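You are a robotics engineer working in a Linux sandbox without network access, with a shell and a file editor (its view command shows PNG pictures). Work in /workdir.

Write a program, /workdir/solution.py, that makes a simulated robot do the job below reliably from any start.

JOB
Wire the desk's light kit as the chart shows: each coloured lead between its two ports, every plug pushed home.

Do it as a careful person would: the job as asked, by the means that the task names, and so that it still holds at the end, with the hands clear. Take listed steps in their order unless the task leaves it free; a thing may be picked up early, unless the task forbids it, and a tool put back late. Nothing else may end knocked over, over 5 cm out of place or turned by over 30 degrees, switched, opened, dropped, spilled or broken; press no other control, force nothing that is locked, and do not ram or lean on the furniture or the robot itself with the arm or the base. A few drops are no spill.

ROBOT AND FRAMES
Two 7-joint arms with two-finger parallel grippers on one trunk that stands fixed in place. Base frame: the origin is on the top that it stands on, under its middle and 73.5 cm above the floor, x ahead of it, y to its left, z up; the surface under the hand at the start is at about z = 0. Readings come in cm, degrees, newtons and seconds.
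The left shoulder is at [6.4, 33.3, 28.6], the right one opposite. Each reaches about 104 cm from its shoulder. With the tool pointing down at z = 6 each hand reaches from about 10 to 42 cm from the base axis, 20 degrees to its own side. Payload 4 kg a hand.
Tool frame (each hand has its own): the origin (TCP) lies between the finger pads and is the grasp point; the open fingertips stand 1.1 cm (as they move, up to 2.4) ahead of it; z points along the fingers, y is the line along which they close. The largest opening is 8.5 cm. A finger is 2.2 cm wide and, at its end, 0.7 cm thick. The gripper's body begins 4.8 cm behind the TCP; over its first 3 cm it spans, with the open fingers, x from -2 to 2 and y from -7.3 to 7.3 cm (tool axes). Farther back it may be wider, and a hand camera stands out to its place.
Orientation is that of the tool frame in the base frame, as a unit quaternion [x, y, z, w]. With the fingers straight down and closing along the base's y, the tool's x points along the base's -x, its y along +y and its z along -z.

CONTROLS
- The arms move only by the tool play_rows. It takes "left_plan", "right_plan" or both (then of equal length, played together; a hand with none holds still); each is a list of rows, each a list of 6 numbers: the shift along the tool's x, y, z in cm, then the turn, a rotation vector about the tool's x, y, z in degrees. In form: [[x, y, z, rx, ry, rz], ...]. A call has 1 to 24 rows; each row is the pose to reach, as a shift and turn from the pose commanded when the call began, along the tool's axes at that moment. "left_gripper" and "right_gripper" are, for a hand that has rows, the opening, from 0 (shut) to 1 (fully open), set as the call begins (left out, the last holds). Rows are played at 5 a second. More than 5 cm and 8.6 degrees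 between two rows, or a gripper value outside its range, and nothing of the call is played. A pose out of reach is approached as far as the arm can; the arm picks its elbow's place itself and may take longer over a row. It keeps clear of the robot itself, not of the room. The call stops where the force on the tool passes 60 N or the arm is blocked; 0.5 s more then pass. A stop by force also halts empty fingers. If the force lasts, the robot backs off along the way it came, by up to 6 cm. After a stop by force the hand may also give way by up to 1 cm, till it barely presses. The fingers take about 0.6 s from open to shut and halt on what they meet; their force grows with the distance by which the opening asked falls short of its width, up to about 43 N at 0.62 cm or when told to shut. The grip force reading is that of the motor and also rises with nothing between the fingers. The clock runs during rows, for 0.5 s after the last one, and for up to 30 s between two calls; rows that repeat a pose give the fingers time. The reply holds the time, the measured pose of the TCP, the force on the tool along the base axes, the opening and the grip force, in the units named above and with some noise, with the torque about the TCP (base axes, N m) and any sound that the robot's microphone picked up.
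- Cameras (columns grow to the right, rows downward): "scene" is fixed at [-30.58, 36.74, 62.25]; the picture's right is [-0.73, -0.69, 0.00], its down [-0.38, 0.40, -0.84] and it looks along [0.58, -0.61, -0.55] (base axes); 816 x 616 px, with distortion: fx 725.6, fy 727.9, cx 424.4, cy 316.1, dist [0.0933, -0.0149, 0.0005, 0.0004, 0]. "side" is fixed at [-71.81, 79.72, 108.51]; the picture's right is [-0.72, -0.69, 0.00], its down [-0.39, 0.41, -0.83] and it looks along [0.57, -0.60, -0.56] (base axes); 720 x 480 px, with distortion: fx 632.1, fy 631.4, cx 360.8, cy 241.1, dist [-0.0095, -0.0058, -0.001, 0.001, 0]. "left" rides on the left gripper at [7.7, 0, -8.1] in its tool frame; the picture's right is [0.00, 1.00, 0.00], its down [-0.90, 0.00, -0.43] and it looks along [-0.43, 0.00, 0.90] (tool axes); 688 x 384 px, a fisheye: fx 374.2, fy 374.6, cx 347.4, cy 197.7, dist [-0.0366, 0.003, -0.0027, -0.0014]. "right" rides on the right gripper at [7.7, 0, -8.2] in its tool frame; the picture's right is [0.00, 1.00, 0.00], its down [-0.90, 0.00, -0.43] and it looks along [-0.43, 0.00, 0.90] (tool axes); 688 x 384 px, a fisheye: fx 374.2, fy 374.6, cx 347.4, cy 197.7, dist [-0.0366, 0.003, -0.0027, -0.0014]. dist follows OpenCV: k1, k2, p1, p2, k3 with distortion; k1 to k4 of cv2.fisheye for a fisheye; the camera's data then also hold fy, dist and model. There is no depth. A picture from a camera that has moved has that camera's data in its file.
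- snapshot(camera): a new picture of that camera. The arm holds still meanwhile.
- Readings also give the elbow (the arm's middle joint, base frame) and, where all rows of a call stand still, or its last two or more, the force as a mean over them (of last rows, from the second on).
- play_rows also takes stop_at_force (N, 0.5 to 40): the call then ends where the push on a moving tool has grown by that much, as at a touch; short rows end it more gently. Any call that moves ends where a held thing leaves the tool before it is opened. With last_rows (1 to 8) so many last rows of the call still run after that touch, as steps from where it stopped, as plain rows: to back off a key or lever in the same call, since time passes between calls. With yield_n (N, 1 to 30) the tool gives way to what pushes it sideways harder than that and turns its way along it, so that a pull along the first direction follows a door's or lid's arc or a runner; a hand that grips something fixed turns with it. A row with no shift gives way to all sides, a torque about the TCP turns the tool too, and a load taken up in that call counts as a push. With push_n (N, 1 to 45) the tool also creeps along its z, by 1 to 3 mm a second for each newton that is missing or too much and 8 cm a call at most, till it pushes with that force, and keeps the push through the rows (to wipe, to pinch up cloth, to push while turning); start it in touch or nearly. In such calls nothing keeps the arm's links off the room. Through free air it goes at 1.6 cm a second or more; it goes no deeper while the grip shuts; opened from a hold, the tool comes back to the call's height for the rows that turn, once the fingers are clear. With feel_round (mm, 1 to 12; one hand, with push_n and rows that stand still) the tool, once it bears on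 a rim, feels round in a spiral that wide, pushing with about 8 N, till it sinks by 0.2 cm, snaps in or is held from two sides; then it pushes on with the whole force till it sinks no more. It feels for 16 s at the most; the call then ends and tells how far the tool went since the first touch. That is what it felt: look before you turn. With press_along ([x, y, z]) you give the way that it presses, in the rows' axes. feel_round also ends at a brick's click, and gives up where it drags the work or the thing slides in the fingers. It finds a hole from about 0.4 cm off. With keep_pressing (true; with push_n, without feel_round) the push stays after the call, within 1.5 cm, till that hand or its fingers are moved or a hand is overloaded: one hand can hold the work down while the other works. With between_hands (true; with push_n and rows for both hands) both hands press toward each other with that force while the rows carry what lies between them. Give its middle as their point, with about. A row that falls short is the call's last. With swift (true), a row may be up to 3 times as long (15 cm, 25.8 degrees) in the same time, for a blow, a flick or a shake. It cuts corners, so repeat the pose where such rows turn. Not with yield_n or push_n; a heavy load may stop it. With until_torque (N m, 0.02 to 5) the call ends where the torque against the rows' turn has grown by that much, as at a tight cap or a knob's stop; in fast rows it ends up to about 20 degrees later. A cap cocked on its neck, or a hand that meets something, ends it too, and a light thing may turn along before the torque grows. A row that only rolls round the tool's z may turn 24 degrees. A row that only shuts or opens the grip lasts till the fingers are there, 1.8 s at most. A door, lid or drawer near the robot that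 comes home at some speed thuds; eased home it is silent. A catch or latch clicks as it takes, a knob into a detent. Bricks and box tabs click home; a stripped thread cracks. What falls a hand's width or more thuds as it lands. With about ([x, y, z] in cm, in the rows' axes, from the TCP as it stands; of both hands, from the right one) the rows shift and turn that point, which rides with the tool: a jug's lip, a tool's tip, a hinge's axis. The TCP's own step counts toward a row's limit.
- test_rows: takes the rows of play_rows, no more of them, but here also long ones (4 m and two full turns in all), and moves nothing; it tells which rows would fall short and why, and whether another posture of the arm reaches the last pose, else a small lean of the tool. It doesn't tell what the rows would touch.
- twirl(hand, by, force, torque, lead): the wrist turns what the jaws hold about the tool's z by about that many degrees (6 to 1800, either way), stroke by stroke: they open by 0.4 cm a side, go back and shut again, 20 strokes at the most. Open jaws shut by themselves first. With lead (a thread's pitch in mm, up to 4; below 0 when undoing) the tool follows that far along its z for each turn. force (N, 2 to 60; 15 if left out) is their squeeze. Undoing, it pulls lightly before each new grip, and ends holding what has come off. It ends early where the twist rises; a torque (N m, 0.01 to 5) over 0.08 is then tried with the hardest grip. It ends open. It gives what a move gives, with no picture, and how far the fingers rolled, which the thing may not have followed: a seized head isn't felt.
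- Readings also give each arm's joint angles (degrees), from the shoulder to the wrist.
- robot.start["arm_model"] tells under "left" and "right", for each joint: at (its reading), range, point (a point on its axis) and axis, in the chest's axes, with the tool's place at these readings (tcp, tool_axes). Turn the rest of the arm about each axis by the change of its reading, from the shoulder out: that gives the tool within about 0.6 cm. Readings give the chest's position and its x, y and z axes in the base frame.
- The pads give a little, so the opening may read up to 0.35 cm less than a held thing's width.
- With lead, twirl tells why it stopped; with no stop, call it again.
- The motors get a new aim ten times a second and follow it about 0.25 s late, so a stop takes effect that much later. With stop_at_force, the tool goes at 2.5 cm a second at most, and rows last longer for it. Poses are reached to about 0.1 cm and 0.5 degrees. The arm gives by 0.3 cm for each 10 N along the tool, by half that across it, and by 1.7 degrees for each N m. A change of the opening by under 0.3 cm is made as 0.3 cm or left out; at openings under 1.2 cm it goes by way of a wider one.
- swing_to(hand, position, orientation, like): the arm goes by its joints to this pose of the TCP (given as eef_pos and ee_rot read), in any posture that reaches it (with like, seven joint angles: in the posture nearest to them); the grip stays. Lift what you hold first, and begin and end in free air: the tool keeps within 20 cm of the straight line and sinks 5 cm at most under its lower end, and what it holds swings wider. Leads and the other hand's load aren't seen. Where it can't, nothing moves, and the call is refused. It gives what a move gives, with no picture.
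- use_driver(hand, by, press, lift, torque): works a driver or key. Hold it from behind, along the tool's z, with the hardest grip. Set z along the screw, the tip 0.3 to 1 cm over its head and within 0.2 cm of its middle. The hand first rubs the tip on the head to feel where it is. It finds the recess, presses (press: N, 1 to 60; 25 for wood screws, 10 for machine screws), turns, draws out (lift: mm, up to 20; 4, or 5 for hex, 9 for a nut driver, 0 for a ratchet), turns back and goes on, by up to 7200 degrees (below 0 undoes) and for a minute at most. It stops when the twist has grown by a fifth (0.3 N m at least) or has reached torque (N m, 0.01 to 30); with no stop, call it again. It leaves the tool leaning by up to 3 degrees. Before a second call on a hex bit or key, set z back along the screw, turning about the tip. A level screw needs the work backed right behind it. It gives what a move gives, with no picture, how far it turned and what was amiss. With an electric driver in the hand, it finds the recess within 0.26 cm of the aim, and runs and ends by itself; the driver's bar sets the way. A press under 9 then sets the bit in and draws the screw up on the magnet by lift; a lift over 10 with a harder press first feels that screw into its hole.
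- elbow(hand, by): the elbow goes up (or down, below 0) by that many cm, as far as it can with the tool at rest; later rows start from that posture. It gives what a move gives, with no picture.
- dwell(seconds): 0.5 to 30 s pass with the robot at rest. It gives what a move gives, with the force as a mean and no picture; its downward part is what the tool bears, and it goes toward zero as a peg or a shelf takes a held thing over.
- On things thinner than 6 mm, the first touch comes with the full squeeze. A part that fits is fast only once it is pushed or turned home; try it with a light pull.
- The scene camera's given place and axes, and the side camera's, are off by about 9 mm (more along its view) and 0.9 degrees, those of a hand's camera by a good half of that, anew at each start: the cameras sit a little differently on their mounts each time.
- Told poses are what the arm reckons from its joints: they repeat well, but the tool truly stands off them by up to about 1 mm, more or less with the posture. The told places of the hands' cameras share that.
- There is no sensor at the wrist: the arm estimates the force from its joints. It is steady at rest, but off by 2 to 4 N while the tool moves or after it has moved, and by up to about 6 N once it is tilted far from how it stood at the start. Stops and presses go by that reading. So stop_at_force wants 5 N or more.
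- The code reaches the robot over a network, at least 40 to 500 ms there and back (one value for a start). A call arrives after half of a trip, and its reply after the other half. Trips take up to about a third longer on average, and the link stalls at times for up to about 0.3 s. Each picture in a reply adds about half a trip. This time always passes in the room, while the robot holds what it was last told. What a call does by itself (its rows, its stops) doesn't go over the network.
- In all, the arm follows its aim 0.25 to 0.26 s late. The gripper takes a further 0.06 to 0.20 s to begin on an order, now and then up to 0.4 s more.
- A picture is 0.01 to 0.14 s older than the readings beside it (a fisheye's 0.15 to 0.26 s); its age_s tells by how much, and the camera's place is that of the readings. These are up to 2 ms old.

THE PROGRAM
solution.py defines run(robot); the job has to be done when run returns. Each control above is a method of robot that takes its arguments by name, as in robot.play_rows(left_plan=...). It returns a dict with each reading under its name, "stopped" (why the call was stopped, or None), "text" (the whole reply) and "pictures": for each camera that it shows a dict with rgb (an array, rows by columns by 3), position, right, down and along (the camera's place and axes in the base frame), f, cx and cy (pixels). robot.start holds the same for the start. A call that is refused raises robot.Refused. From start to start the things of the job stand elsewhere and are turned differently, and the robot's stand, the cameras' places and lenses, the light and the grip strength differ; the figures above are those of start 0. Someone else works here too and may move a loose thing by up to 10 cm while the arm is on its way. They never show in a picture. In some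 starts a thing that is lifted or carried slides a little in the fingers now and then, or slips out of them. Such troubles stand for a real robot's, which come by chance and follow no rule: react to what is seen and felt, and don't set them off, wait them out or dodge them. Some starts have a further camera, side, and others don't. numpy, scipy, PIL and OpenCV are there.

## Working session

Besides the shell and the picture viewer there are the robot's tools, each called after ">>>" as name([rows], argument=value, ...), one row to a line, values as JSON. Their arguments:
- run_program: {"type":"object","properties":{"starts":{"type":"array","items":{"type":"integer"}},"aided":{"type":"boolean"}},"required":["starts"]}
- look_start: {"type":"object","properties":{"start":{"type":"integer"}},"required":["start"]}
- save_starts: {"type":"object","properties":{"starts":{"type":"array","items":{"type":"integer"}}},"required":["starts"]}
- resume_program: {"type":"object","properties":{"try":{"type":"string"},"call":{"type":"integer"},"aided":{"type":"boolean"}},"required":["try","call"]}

Start 0 reads:
clock: 0.0
left_eef_pos: [45.1, -8.7, 32.35]
left_ee_rot: [-0.001, 1.0, 0.001, -0.001]
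left_ft_force: [0.0, 0.0, 0.0]
left_wrist_torque: [0.0, 0.0, 0.0]
left_width: 8.51
left_gripper_force: 0.0
left_joint angles: [50.9, 37.8, 10.0, 49.7, -6.1, 93.0, 136.7]
left_elbow: [22.71, 13.31, 61.81]
right_eef_pos: [44.61, -50.69, 32.43]
right_ee_rot: [-0.001, 1.0, 0.0, 0.0]
right_ft_force: [0.0, 0.0, 0.0]
right_wrist_torque: [0.0, 0.0, 0.0]
right_width: 8.51
right_gripper_force: 0.0
right_joint angles: [2.0, 17.4, 37.1, 85.5, -10.6, 80.6, -144.4]
right_elbow: [18.99, -33.2, 68.6]
chest position: [0.01, -0.02, 28.57]
chest axes: [[1.0, 0.0004, 0.0], [-0.0004, 1.0, 0.0], [0.0, 0.0, 1.0]]
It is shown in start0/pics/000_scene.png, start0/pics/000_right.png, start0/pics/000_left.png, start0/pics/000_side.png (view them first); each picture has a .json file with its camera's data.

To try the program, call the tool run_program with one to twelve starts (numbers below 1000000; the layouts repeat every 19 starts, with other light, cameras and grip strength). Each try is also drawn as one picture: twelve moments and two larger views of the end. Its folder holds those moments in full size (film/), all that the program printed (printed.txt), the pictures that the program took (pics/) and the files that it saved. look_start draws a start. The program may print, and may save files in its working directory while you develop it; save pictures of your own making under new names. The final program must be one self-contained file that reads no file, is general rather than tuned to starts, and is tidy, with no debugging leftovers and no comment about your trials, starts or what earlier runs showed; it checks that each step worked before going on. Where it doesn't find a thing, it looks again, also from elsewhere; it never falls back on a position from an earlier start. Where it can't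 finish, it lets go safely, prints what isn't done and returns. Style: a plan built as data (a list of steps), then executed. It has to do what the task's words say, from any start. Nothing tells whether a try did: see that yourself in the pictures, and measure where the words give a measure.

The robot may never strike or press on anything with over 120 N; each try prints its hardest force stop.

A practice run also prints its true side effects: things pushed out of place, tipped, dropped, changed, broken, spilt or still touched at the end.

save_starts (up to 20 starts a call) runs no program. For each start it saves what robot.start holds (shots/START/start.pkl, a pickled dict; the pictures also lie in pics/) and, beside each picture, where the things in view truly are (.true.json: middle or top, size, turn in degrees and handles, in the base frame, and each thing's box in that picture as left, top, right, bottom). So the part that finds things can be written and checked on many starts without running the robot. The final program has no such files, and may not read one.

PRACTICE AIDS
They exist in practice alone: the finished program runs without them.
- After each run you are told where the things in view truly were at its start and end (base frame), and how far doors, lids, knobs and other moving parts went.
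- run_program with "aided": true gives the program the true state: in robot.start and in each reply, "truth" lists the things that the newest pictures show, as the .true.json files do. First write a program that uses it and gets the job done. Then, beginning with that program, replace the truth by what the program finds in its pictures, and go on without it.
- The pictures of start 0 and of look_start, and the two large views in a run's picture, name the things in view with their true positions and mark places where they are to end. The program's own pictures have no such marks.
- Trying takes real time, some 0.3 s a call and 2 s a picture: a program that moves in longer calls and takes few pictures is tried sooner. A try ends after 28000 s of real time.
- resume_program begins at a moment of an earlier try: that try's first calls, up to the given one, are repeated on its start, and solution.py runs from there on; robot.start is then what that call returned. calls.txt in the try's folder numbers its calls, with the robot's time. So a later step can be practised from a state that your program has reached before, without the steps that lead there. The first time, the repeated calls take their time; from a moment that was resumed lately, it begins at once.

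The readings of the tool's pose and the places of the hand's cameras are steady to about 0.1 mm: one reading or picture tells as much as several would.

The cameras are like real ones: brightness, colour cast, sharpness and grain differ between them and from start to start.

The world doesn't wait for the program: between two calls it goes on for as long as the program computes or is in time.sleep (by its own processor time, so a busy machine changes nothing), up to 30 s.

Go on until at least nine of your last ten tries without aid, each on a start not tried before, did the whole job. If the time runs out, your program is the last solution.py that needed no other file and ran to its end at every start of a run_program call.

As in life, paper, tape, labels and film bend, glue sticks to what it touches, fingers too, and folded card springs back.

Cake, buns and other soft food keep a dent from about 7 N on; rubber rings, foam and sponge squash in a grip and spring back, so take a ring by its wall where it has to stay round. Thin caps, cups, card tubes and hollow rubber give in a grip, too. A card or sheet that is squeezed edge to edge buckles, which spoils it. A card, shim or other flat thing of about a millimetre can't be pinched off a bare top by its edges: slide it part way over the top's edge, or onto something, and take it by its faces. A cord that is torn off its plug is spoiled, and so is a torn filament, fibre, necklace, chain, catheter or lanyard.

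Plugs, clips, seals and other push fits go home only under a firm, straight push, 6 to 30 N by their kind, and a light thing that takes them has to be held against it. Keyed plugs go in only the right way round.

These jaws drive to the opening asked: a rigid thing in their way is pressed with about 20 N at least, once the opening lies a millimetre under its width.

```bash
cd /workdir; ls -laR . | head -50; nproc; free -g; python3 -c "import sys,numpy,scipy,cv2,PIL;print(sys.version,numpy.__version__,scipy.__version__,cv2.__version__)"; for f in start0/pics/*.json; do echo $f; cat $f; echo; done
```

```text
.:
total 16
drwxr-xr-x  4 agent agent 4096 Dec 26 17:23 .
drwxr-xr-x 22 root  root  4096 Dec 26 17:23 ..
drwxr-xr-x  2 agent agent 4096 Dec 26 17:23 pics
drwxr-xr-x  3 agent agent 4096 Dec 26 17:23 start0

./pics:
total 8
drwxr-xr-x 2 agent agent 4096 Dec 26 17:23 .
drwxr-xr-x 4 agent agent 4096 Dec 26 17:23 ..

./start0:
total 12
drwxr-xr-x 3 agent agent 4096 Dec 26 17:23 .
drwxr-xr-x 4 agent agent 4096 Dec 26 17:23 ..
drwxr-xr-x 2 agent agent 4096 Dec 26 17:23 pics

./start0/pics:
total 2240
drwxr-xr-x 2 agent agent   4096 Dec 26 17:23 .
drwxr-xr-x 3 agent agent   4096 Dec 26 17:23 ..
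-rw-r--r-- 1 agent agent    269 Jan  1  1970 000_left.json
-rw-r--r-- 1 agent agent 403317 Jan  1  1970 000_left.png
-rw-r--r-- 1 agent agent    270 Jan  1  1970 000_right.json
-rw-r--r-- 1 agent agent 446506 Jan  1  1970 000_right.png
-rw-r--r-- 1 agent agent    275 Jan  1  1970 000_scene.json
-rw-r--r-- 1 agent agent 815708 Jan  1  1970 000_scene.png
-rw-r--r-- 1 agent agent    276 Jan  1  1970 000_side.json
-rw-r--r-- 1 agent agent 590905 Jan  1  1970 000_side.png
2
               total        used        free      shared  buff/cache   available
Mem:               3           0           3           0           0           3
Swap:              0           0           0
3.13.15 (main, Aug  5 2026, 12:25:43) [GCC 15.3.0] 2.3.5 1.16.1 4.12.0
start0/pics/000_left.json
{"position": [37.44, -8.69, 40.61], "right": [-0.0022, 1.0, 0.0019], "down": [0.9032, 0.0011, 0.4294], "along": [0.4294, 0.0027, -0.9032], "f": 374.2, "cx": 347.4, "cy": 197.7, "fy": 374.6, "dist": [-0.0366, 0.003, -0.0027, -0.0014], "model": "fisheye", "age_s": 0.183}
start0/pics/000_right.json
{"position": [36.93, -50.71, 40.46], "right": [-0.0026, 1.0, 0.0006], "down": [0.9026, 0.0022, 0.4305], "along": [0.4305, 0.0016, -0.9026], "f": 374.2, "cx": 347.4, "cy": 197.7, "fy": 374.6, "dist": [-0.0366, 0.003, -0.0027, -0.0014], "model": "fisheye", "age_s": 0.247}
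start0/pics/000_scene.json
{"position": [-30.58, 36.74, 62.25], "right": [-0.7258, -0.6879, 0.0], "down": [-0.3752, 0.3959, -0.8382], "along": [0.5766, -0.6083, -0.5454], "f": 725.6, "cx": 424.4, "cy": 316.1, "fy": 727.9, "dist": [0.0933, -0.0149, 0.0005, 0.0004, 0], "model": "radial", "age_s": 0.043}
start0/pics/000_side.json
{"position": [-71.81, 79.72, 108.51], "right": [-0.7239, -0.6899, 0.0], "down": [-0.3877, 0.4068, -0.8272], "along": [0.5707, -0.5988, -0.5619], "f": 632.1, "cx": 360.8, "cy": 241.1, "fy": 631.4, "dist": [-0.0095, -0.0058, -0.001, 0.001, 0], "model": "radial", "age_s": 0.039}
```

View /workdir/start0/pics/000_scene.png

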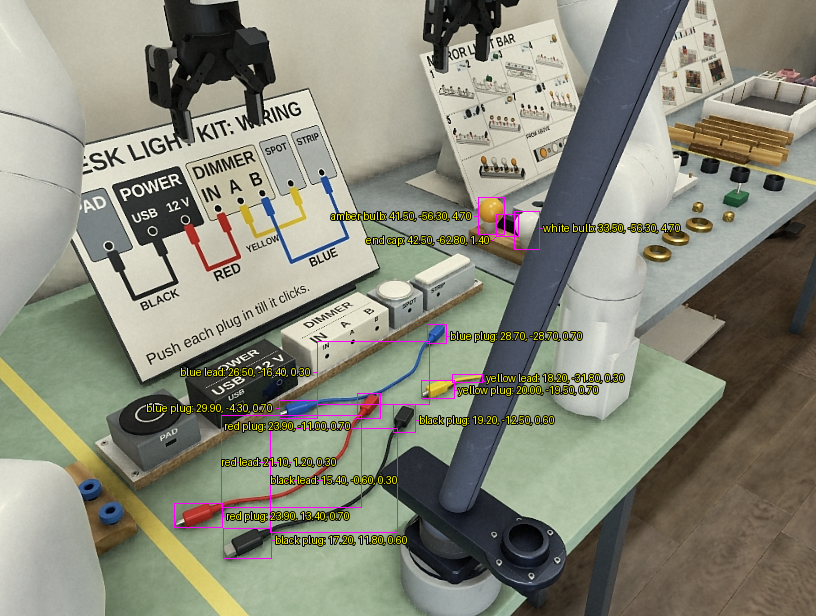

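View /workdir/start0/pics/000_right.png

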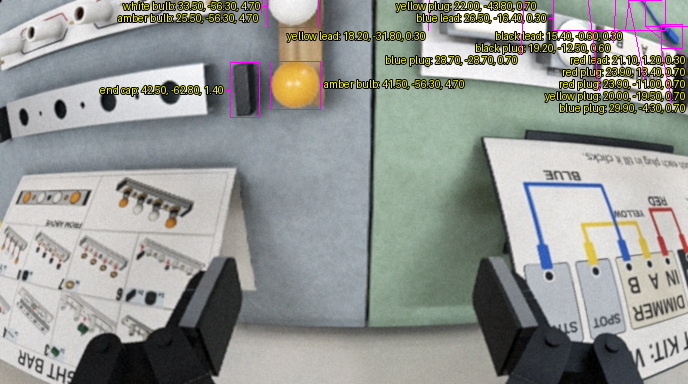

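View /workdir/start0/pics/000_left.png

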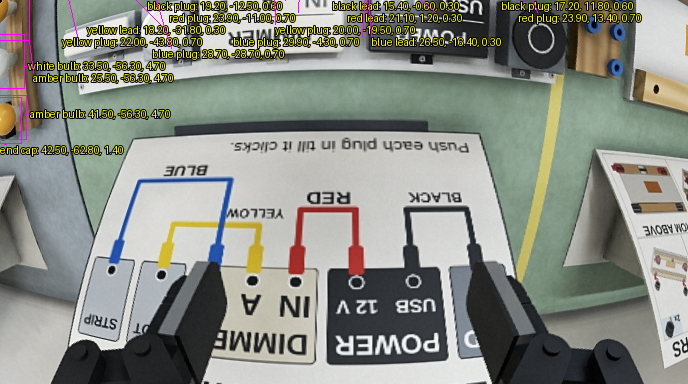

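View /workdir/start0/pics/000_side.png

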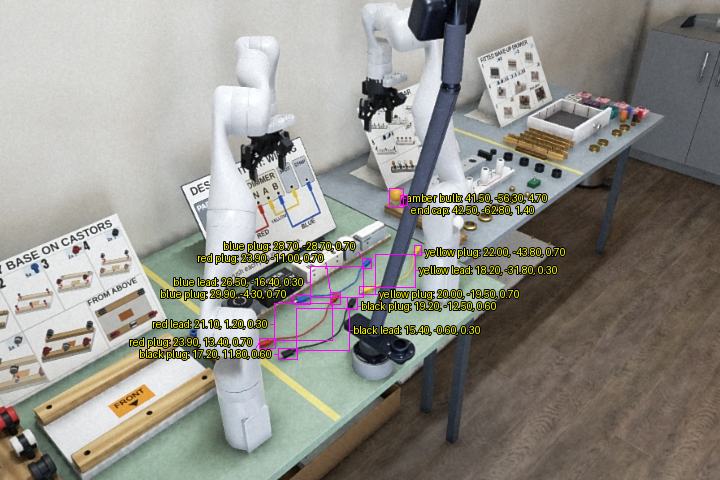

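>>> save_starts(starts=[0,1,2,3,4,5,6,7,8,9,10,11,12,13,14,15,16,17,18])

```text
shots/0: start.pkl, pics/000_scene.true.json, pics/000_right.true.json, pics/000_left.true.json, pics/000_side.true.json
shots/1: start.pkl, pics/000_scene.true.json, pics/000_right.true.json, pics/000_left.true.json, pics/000_side.true.json
shots/2: start.pkl, pics/000_scene.true.json, pics/000_right.true.json, pics/000_left.true.json, pics/000_side.true.json
shots/3: start.pkl, pics/000_scene.true.json, pics/000_right.true.json, pics/000_left.true.json, pics/000_side.true.json
shots/4: start.pkl, pics/000_scene.true.json, pics/000_right.true.json, pics/000_left.true.json, pics/000_side.true.json
shots/5: start.pkl, pics/000_scene.true.json, pics/000_right.true.json, pics/000_left.true.json, pics/000_side.true.json
shots/6: start.pkl, pics/000_scene.true.json, pics/000_right.true.json, pics/000_left.true.json, pics/000_side.true.json
shots/7: start.pkl, pics/000_scene.true.json, pics/000_right.true.json, pics/000_left.true.json, pics/000_side.true.json
shots/8: start.pkl, pics/000_scene.true.json, pics/000_right.true.json, pics/000_left.true.json, pics/000_side.true.json
shots/9: start.pkl, pics/000_scene.true.json, pics/000_right.true.json, pics/000_left.true.json, pics/000_side.true.json
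shots/10: start.pkl, pics/000_scene.true.json, pics/000_right.true.json, pics/000_left.true.json, pics/000_side.true.json
shots/11: start.pkl, pics/000_scene.true.json, pics/000_right.true.json, pics/000_left.true.json, pics/000_side.true.json
shots/12: start.pkl, pics/000_scene.true.json, pics/000_right.true.json, pics/000_left.true.json, pics/000_side.true.json
shots/13: start.pkl, pics/000_scene.true.json, pics/000_right.true.json, pics/000_left.true.json, pics/000_side.true.json
shots/14: start.pkl, pics/000_scene.true.json, pics/000_right.true.json, pics/000_left.true.json, pics/000_side.true.json
shots/15: start.pkl, pics/000_scene.true.json, pics/000_right.true.json, pics/000_left.true.json, pics/000_side.true.json
shots/16: start.pkl, pics/000_scene.true.json, pics/000_right.true.json, pics/000_left.true.json, pics/000_side.true.json
shots/17: start.pkl, pics/000_scene.true.json, pics/000_right.true.json, pics/000_left.true.json, pics/000_side.true.json
shots/18: start.pkl, pics/000_scene.true.json, pics/000_right.true.json, pics/000_left.true.json, pics/000_side.true.json
```

```bash
cd /workdir; ls shots/0 shots/0/pics; cat shots/0/pics/000_scene.true.json; echo; python3 -c "
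import pickle
s=pickle.load(open('shots/0/start.pkl','rb'))
for k,v in s.items():
    if k=='pictures':
        for c,p in v.items(): print(c,{a:(b.shape if hasattr(b,'shape') else b) for a,b in p.items()})
    else: print(k,repr(v))
"
```

```text
shots/0:
pics
start.pkl

shots/0/pics:
000_left.json
000_left.png
000_left.true.json
000_right.json
000_right.png
000_right.true.json
000_scene.json
000_scene.png
000_scene.true.json
000_side.json
000_side.png
000_side.true.json
{"time_s": 0.0, "things": [{"name": "black lead", "centre": [15.4, -0.6, 0.3], "corners": [[16.7, 9.6, 0.6], [18.3, -10.4, 0.6], [18.3, -10.4, 0.6], [16.7, 9.6, 0.6]], "top_z": 0.6, "box": [270, 428, 397, 532]}, {"name": "black plug", "centre": [17.2, 11.8, 0.6], "size": [1.7, 1.2, 4.8], "yaw": -13.0, "tilt": 90, "foot_top_z": [0.0, 1.2], "box": [223, 528, 271, 558]}, {"name": "black plug", "centre": [19.2, -12.5, 0.6], "size": [1.7, 1.2, 4.8], "yaw": -158.0, "tilt": 90, "foot_top_z": [0.0, 1.2], "box": [393, 404, 415, 432]}, {"name": "red lead", "centre": [21.1, 1.2, 0.3], "corners": [[23.2, 11.3, 0.7], [23.2, -8.9, 0.7], [23.2, -8.9, 0.7], [23.2, 11.3, 0.7]], "top_z": 0.7, "box": [221, 415, 361, 507]}, {"name": "red plug", "centre": [23.9, 13.4, 0.7], "size": [1.4, 1.4, 4.8], "yaw": -17.0, "tilt": 90, "foot_top_z": [0.0, 1.4], "box": [174, 503, 222, 527]}, {"name": "red plug", "centre": [23.9, -11.0, 0.7], "size": [1.4, 1.4, 4.8], "yaw": -163.0, "tilt": 90, "foot_top_z": [0.0, 1.4], "box": [357, 393, 380, 418]}, {"name": "yellow lead", "centre": [18.2, -31.8, 0.3], "corners": [[19.5, -21.6, 0.7], [21.2, -41.7, 0.7], [21.2, -41.7, 0.7], [19.5, -21.6, 0.7]], "top_z": 0.7, "box": [452, 374, 482, 382]}, {"name": "yellow plug", "centre": [20.0, -19.5, 0.7], "size": [1.4, 1.4, 4.8], "yaw": -12.0, "tilt": 90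, "foot_top_z": [0.0, 1.4], "box": [421, 380, 454, 398]}, {"name": "yellow plug", "centre": [22.0, -43.8, 0.7], "size": [1.4, 1.4, 4.8], "yaw": -158.0, "tilt": 90, "foot_top_z": [0.0, 1.4]}, {"name": "blue lead", "centre": [26.5, -16.4, 0.3], "corners": [[28.1, -26.5, 0.7], [28.1, -26.5, 0.7], [29.1, -6.4, 0.7], [29.1, -6.4, 0.7]], "top_z": 0.7, "box": [317, 341, 429, 404]}, {"name": "blue plug", "centre": [29.9, -4.3, 0.7], "size": [1.4, 1.4, 4.8], "yaw": -20.0, "tilt": 90, "foot_top_z": [0.0, 1.4], "box": [279, 400, 317, 418]}, {"name": "blue plug", "centre": [28.7, -28.7, 0.7], "size": [1.4, 1.4, 4.8], "yaw": -166.0, "tilt": 90, "foot_top_z": [0.0, 1.4], "box": [427, 324, 446, 343]}, {"name": "amber bulb", "centre": [41.5, -56.3, 4.7], "size": [4.5, 4.5, 8.2], "yaw": -90.0, "tilt": 0, "foot_top_z": [0.6, 8.9], "box": [478, 197, 504, 234]}, {"name": "white bulb", "centre": [33.5, -56.3, 4.7], "size": [4.5, 4.5, 8.2], "yaw": -90.0, "tilt": 0, "foot_top_z": [0.6, 8.9], "box": [514, 211, 539, 249]}, {"name": "amber bulb", "centre": [25.5, -56.3, 4.7], "size": [4.5, 4.5, 8.2], "yaw": -90.0, "tilt": 0, "foot_top_z": [0.6, 8.9]}, {"name": "end cap", "centre": [42.5, -62.8, 1.4], "size": [1.7, 5.8, 2.8], "yaw": -90.0, "tilt": 0, "foot_top_z": [0.0, 2.8], "box": [496, 214, 518, 236]}]}
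stopped None
text 'clock: 0.0\nleft_eef_pos: [45.1, -8.7, 32.35]\nleft_ee_rot: [-0.001, 1.0, 0.001, -0.001]\nleft_ft_force: [0.0, 0.0, 0.0]\nleft_wrist_torque: [0.0, 0.0, 0.0]\nleft_width: 8.51\nleft_gripper_force: 0.0\nleft_joint angles: [50.9, 37.8, 10.0, 49.7, -6.1, 93.0, 136.7]\nleft_elbow: [22.71, 13.31, 61.81]\nright_eef_pos: [44.61, -50.69, 32.43]\nright_ee_rot: [-0.001, 1.0, 0.0, 0.0]\nright_ft_force: [0.0, 0.0, 0.0]\nright_wrist_torque: [0.0, 0.0, 0.0]\nright_width: 8.51\nright_gripper_force: 0.0\nright_joint angles: [2.0, 17.4, 37.1, 85.5, -10.6, 80.6, -144.4]\nright_elbow: [18.99, -33.2, 68.6]\nchest position: [0.01, -0.02, 28.57]\nchest axes: [[1.0, 0.0004, 0.0], [-0.0004, 1.0, 0.0], [0.0, 0.0, 1.0]]'
clock 0.0
left_eef_pos [45.1, -8.7, 32.35]
left_ee_rot [-0.001, 1.0, 0.001, -0.001]
left_ft_force [0.0, 0.0, 0.0]
left_wrist_torque [0.0, 0.0, 0.0]
left_width 8.51
left_gripper_force 0.0
left_joint angles [50.9, 37.8, 10.0, 49.7, -6.1, 93.0, 136.7]
left_elbow [22.71, 13.31, 61.81]
right_eef_pos [44.61, -50.69, 32.43]
right_ee_rot [-0.001, 1.0, 0.0, 0.0]
right_ft_force [0.0, 0.0, 0.0]
right_wrist_torque [0.0, 0.0, 0.0]
right_width 8.51
right_gripper_force 0.0
right_joint angles [2.0, 17.4, 37.1, 85.5, -10.6, 80.6, -144.4]
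right_elbow [18.99, -33.2, 68.6]
chest position [0.01, -0.02, 28.57]
chest axes [[1.0, 0.0004, 0.0], [-0.0004, 1.0, 0.0], [0.0, 0.0, 1.0]]
scene {'position': (3,), 'right': (3,), 'down': (3,), 'along': (3,), 'f': 725.6, 'cx': 424.4, 'cy': 316.1, 'fy': 727.9, 'dist': (5,), 'model': 'radial', 'age_s': 0.043, 'rgb': (616, 816, 3)}
right {'position': (3,), 'right': (3,), 'down': (3,), 'along': (3,), 'f': 374.2, 'cx': 347.4, 'cy': 197.7, 'fy': 374.6, 'dist': (4,), 'model': 'fisheye', 'age_s': 0.247, 'rgb': (384, 688, 3)}
left {'position': (3,), 'right': (3,), 'down': (3,), 'along': (3,), 'f': 374.2, 'cx': 347.4, 'cy': 197.7, 'fy': 374.6, 'dist': (4,), 'model': 'fisheye', 'age_s': 0.183, 'rgb': (384, 688, 3)}
side {'position': (3,), 'right': (3,), 'down': (3,), 'along': (3,), 'f': 632.1, 'cx': 360.8, 'cy': 241.1, 'fy': 631.4, 'dist': (5,), 'model': 'radial', 'age_s': 0.039, 'rgb': (480, 720, 3)}
arm_model {'left': {'at': [50.91, 37.79, 10.01, 49.67, -6.13, 93.04, 136.69], 'range': [[-175.0, 175.0], [-126.0, 126.0], [-175.0, 175.0], [2.0, 145.0], [-175.0, 175.0], [-117.0, 117.0], [-175.0, 175.0]], 'point': [[6.0, 33.0, -12.83], [6.42, 33.34, 0.0], [15.04, 23.74, 16.63], [22.74, 13.27, 33.19], [37.46, -1.47, 34.19], [45.15, -8.73, 34.73], [45.12, -8.73, 17.99]], 'axis': [[0.0, 0.0, -1.0], [0.7761, 0.6306, 0.0], [0.3864, -0.4756, 0.7902], [0.6777, 0.7276, 0.1065], [0.7271, -0.6847, 0.0513], [0.6856, 0.728, -0.0001], [-0.0013, 0.0011, -1.0]], 'slides': [False, False, False, False, False, False, False], 'tcp': [45.1, -8.71, 3.78], 'tool_axes': [[-1.0, -0.0005, 0.0013], [-0.0005, 1.0, 0.0011], [-0.0013, 0.0011, -1.0]]}, 'right': {'at': [2.05, 17.43, 37.14, 85.48, -10.56, 80.61, -144.42], 'range': [[-175.0, 175.0], [-126.0, 126.0], [-175.0, 175.0], [2.0, 145.0], [-175.0, 175.0], [-117.0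, 117.0], [-175.0, 175.0]], 'point': [[6.0, -33.0, -12.83], [6.02, -33.54, 0.0], [12.34, -33.95, 20.08], [18.99, -33.2, 40.03], [36.07, -44.64, 36.52], [44.58, -50.7, 34.79], [44.6, -50.69, 18.05]], 'axis': [[0.0, 0.0, 1.0], [-0.0357, 0.9994, 0.0], [-0.2994, -0.0107, -0.9541], [0.5471, 0.8173, -0.1809], [-0.8028, 0.5735, 0.163], [0.5813, 0.8137, 0.0], [-0.0002, 0.0001, 1.0]], 'slides': [False, False, False, False, False, False, False], 'tcp': [44.6, -50.69, 3.84], 'tool_axes': [[-1.0, -0.0006, -0.0002], [-0.0006, 1.0, -0.0001], [0.0002, -0.0001, -1.0]]}}
```

```bash
cd /workdir; mkdir -p v; cat > mont.py <<'E'
import pickle,numpy as np,cv2
ims=[]
for i in range(19):
    s=pickle.load(open(f'shots/{i}/start.pkl','rb'))
    im=s['pictures']['scene']['rgb'][:,:,::-1].copy()
    print(i,im.shape,list(s['pictures']),s['left_eef_pos'],s['right_eef_pos'],s['pictures']['scene']['position'],s['pictures']['left']['rgb'].shape,s['pictures']['left']['f'], s['chest position'])
    im=cv2.resize(im,(816,616))
    cv2.putText(im,str(i),(10,40),0,1.2,(0,0,255),3)
    ims.append(im)
ims.append(ims[0]*0)
for k in range(5):
    a=ims[4*k:4*k+4]
    cv2.imwrite(f'v/m{k}.png',np.vstack([np.hstack(a[:2]),np.hstack(a[2:])]))
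E
python3 mont.py
```

```text
0 (616, 816, 3) ['scene', 'right', 'left', 'side'] [45.1, -8.7, 32.35] [44.61, -50.69, 32.43] [-30.58  36.74  62.25] (384, 688, 3) 374.2 [0.01, -0.02, 28.57]
1 (616, 816, 3) ['scene', 'right', 'left', 'side'] [54.15, 4.42, 32.21] [41.84, -46.69, 35.2] [14.99 66.39 38.33] (384, 688, 3) 374.2 [-0.01, 0.02, 28.57]
2 (616, 816, 3) ['scene', 'right', 'left', 'side'] [46.0, -0.3, 36.44] [37.6, -39.24, 32.25] [-34.8   44.41  38.96] (384, 688, 3) 374.2 [-0.01, 0.01, 28.59]
3 (616, 816, 3) ['scene', 'right', 'left', 'side'] [45.58, 5.52, 37.74] [49.29, -41.44, 33.4] [-24.97  45.39  69.29] (384, 688, 3) 374.2 [-0.0, -0.01, 28.58]
4 (616, 816, 3) ['scene', 'right', 'left', 'side'] [45.59, 6.08, 37.29] [43.32, -44.8, 28.67] [-13.6   32.48  78.27] (384, 688, 3) 374.2 [-0.0, -0.01, 28.6]
5 (616, 816, 3) ['scene', 'right', 'left', 'side'] [54.23, 3.17, 31.98] [45.49, -45.82, 34.73] [-2.53 33.84 86.73] (384, 688, 3) 374.2 [-0.0, 0.01, 28.59]
6 (616, 816, 3) ['scene', 'right', 'left', 'side'] [45.68, 5.21, 37.75] [48.14, -38.68, 28.22] [34.99 40.42 86.86] (384, 688, 3) 374.2 [-0.01, -0.0, 28.59]
7 (616, 816, 3) ['scene', 'right', 'left', 'side'] [45.9, -2.32, 37.65] [48.74, -43.06, 34.48] [57.33 39.83 82.73] (384, 688, 3) 374.2 [-0.01, -0.01, 28.58]
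8 (616, 816, 3) ['scene', 'right', 'left', 'side'] [53.54, -9.35, 27.2] [37.19, -47.71, 32.63] [-13.14  24.5   70.07] (384, 688, 3) 374.2 [0.01, -0.02, 28.57]
9 (616, 816, 3) ['scene', 'right', 'left', 'side'] [54.05, 5.06, 29.08] [40.52, -36.19, 32.1] [-17.44  41.88  61.88] (384, 688, 3) 374.2 [-0.01, -0.01, 28.59]
10 (616, 816, 3) ['scene', 'right', 'left', 'side'] [46.0, -0.54, 37.24] [39.33, -45.95, 32.12] [-37.89  45.23  33.69] (384, 688, 3) 374.2 [-0.01, 0.01, 28.55]
11 (616, 816, 3) ['scene', 'right', 'left', 'side'] [45.56, -6.17, 37.7] [36.07, -51.28, 36.26] [-16.39  32.05  70.95] (384, 688, 3) 374.2 [0.0, 0.01, 28.56]
12 (616, 816, 3) ['scene', 'right', 'left', 'side'] [45.74, -4.73, 36.88] [45.11, -61.78, 29.73] [ 3.84 32.27 76.13] (384, 688, 3) 374.2 [-0.01, -0.0, 28.6]
13 (616, 816, 3) ['scene', 'right', 'left', 'side'] [54.02, 6.21, 30.63] [35.53, -29.18, 35.6] [-10.49  44.86  64.33] (384, 688, 3) 374.2 [0.01, -0.01, 28.6]
14 (616, 816, 3) ['scene', 'right', 'left', 'side'] [37.01, -7.08, 36.07] [43.16, -45.46, 34.36] [-9.99 23.88 87.81] (384, 688, 3) 374.2 [0.0, 0.0, 28.59]
15 (616, 816, 3) ['scene', 'right', 'left', 'side'] [36.89, -7.48, 32.78] [38.59, -52.11, 31.13] [-19.41  43.05  60.89] (384, 688, 3) 374.2 [0.0, -0.01, 28.57]
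16 (616, 816, 3) ['scene', 'right', 'left', 'side'] [45.76, 4.77, 37.4] [42.29, -41.78, 30.29] [-14.78  22.73  83.58] (384, 688, 3) 374.2 [-0.0, 0.01, 28.58]
17 (616, 816, 3) ['scene', 'right', 'left', 'side'] [54.41, 0.44, 28.7] [42.82, -33.47, 32.46] [ 8.51 70.79 35.33] (384, 688, 3) 374.2 [-0.02, 0.0, 28.59]
18 (616, 816, 3) ['scene', 'right', 'left', 'side'] [45.85, -3.84, 37.74] [42.57, -48.93, 36.77] [-24.61  47.93  40.33] (384, 688, 3) 374.2 [0.0, -0.01, 28.59]
```

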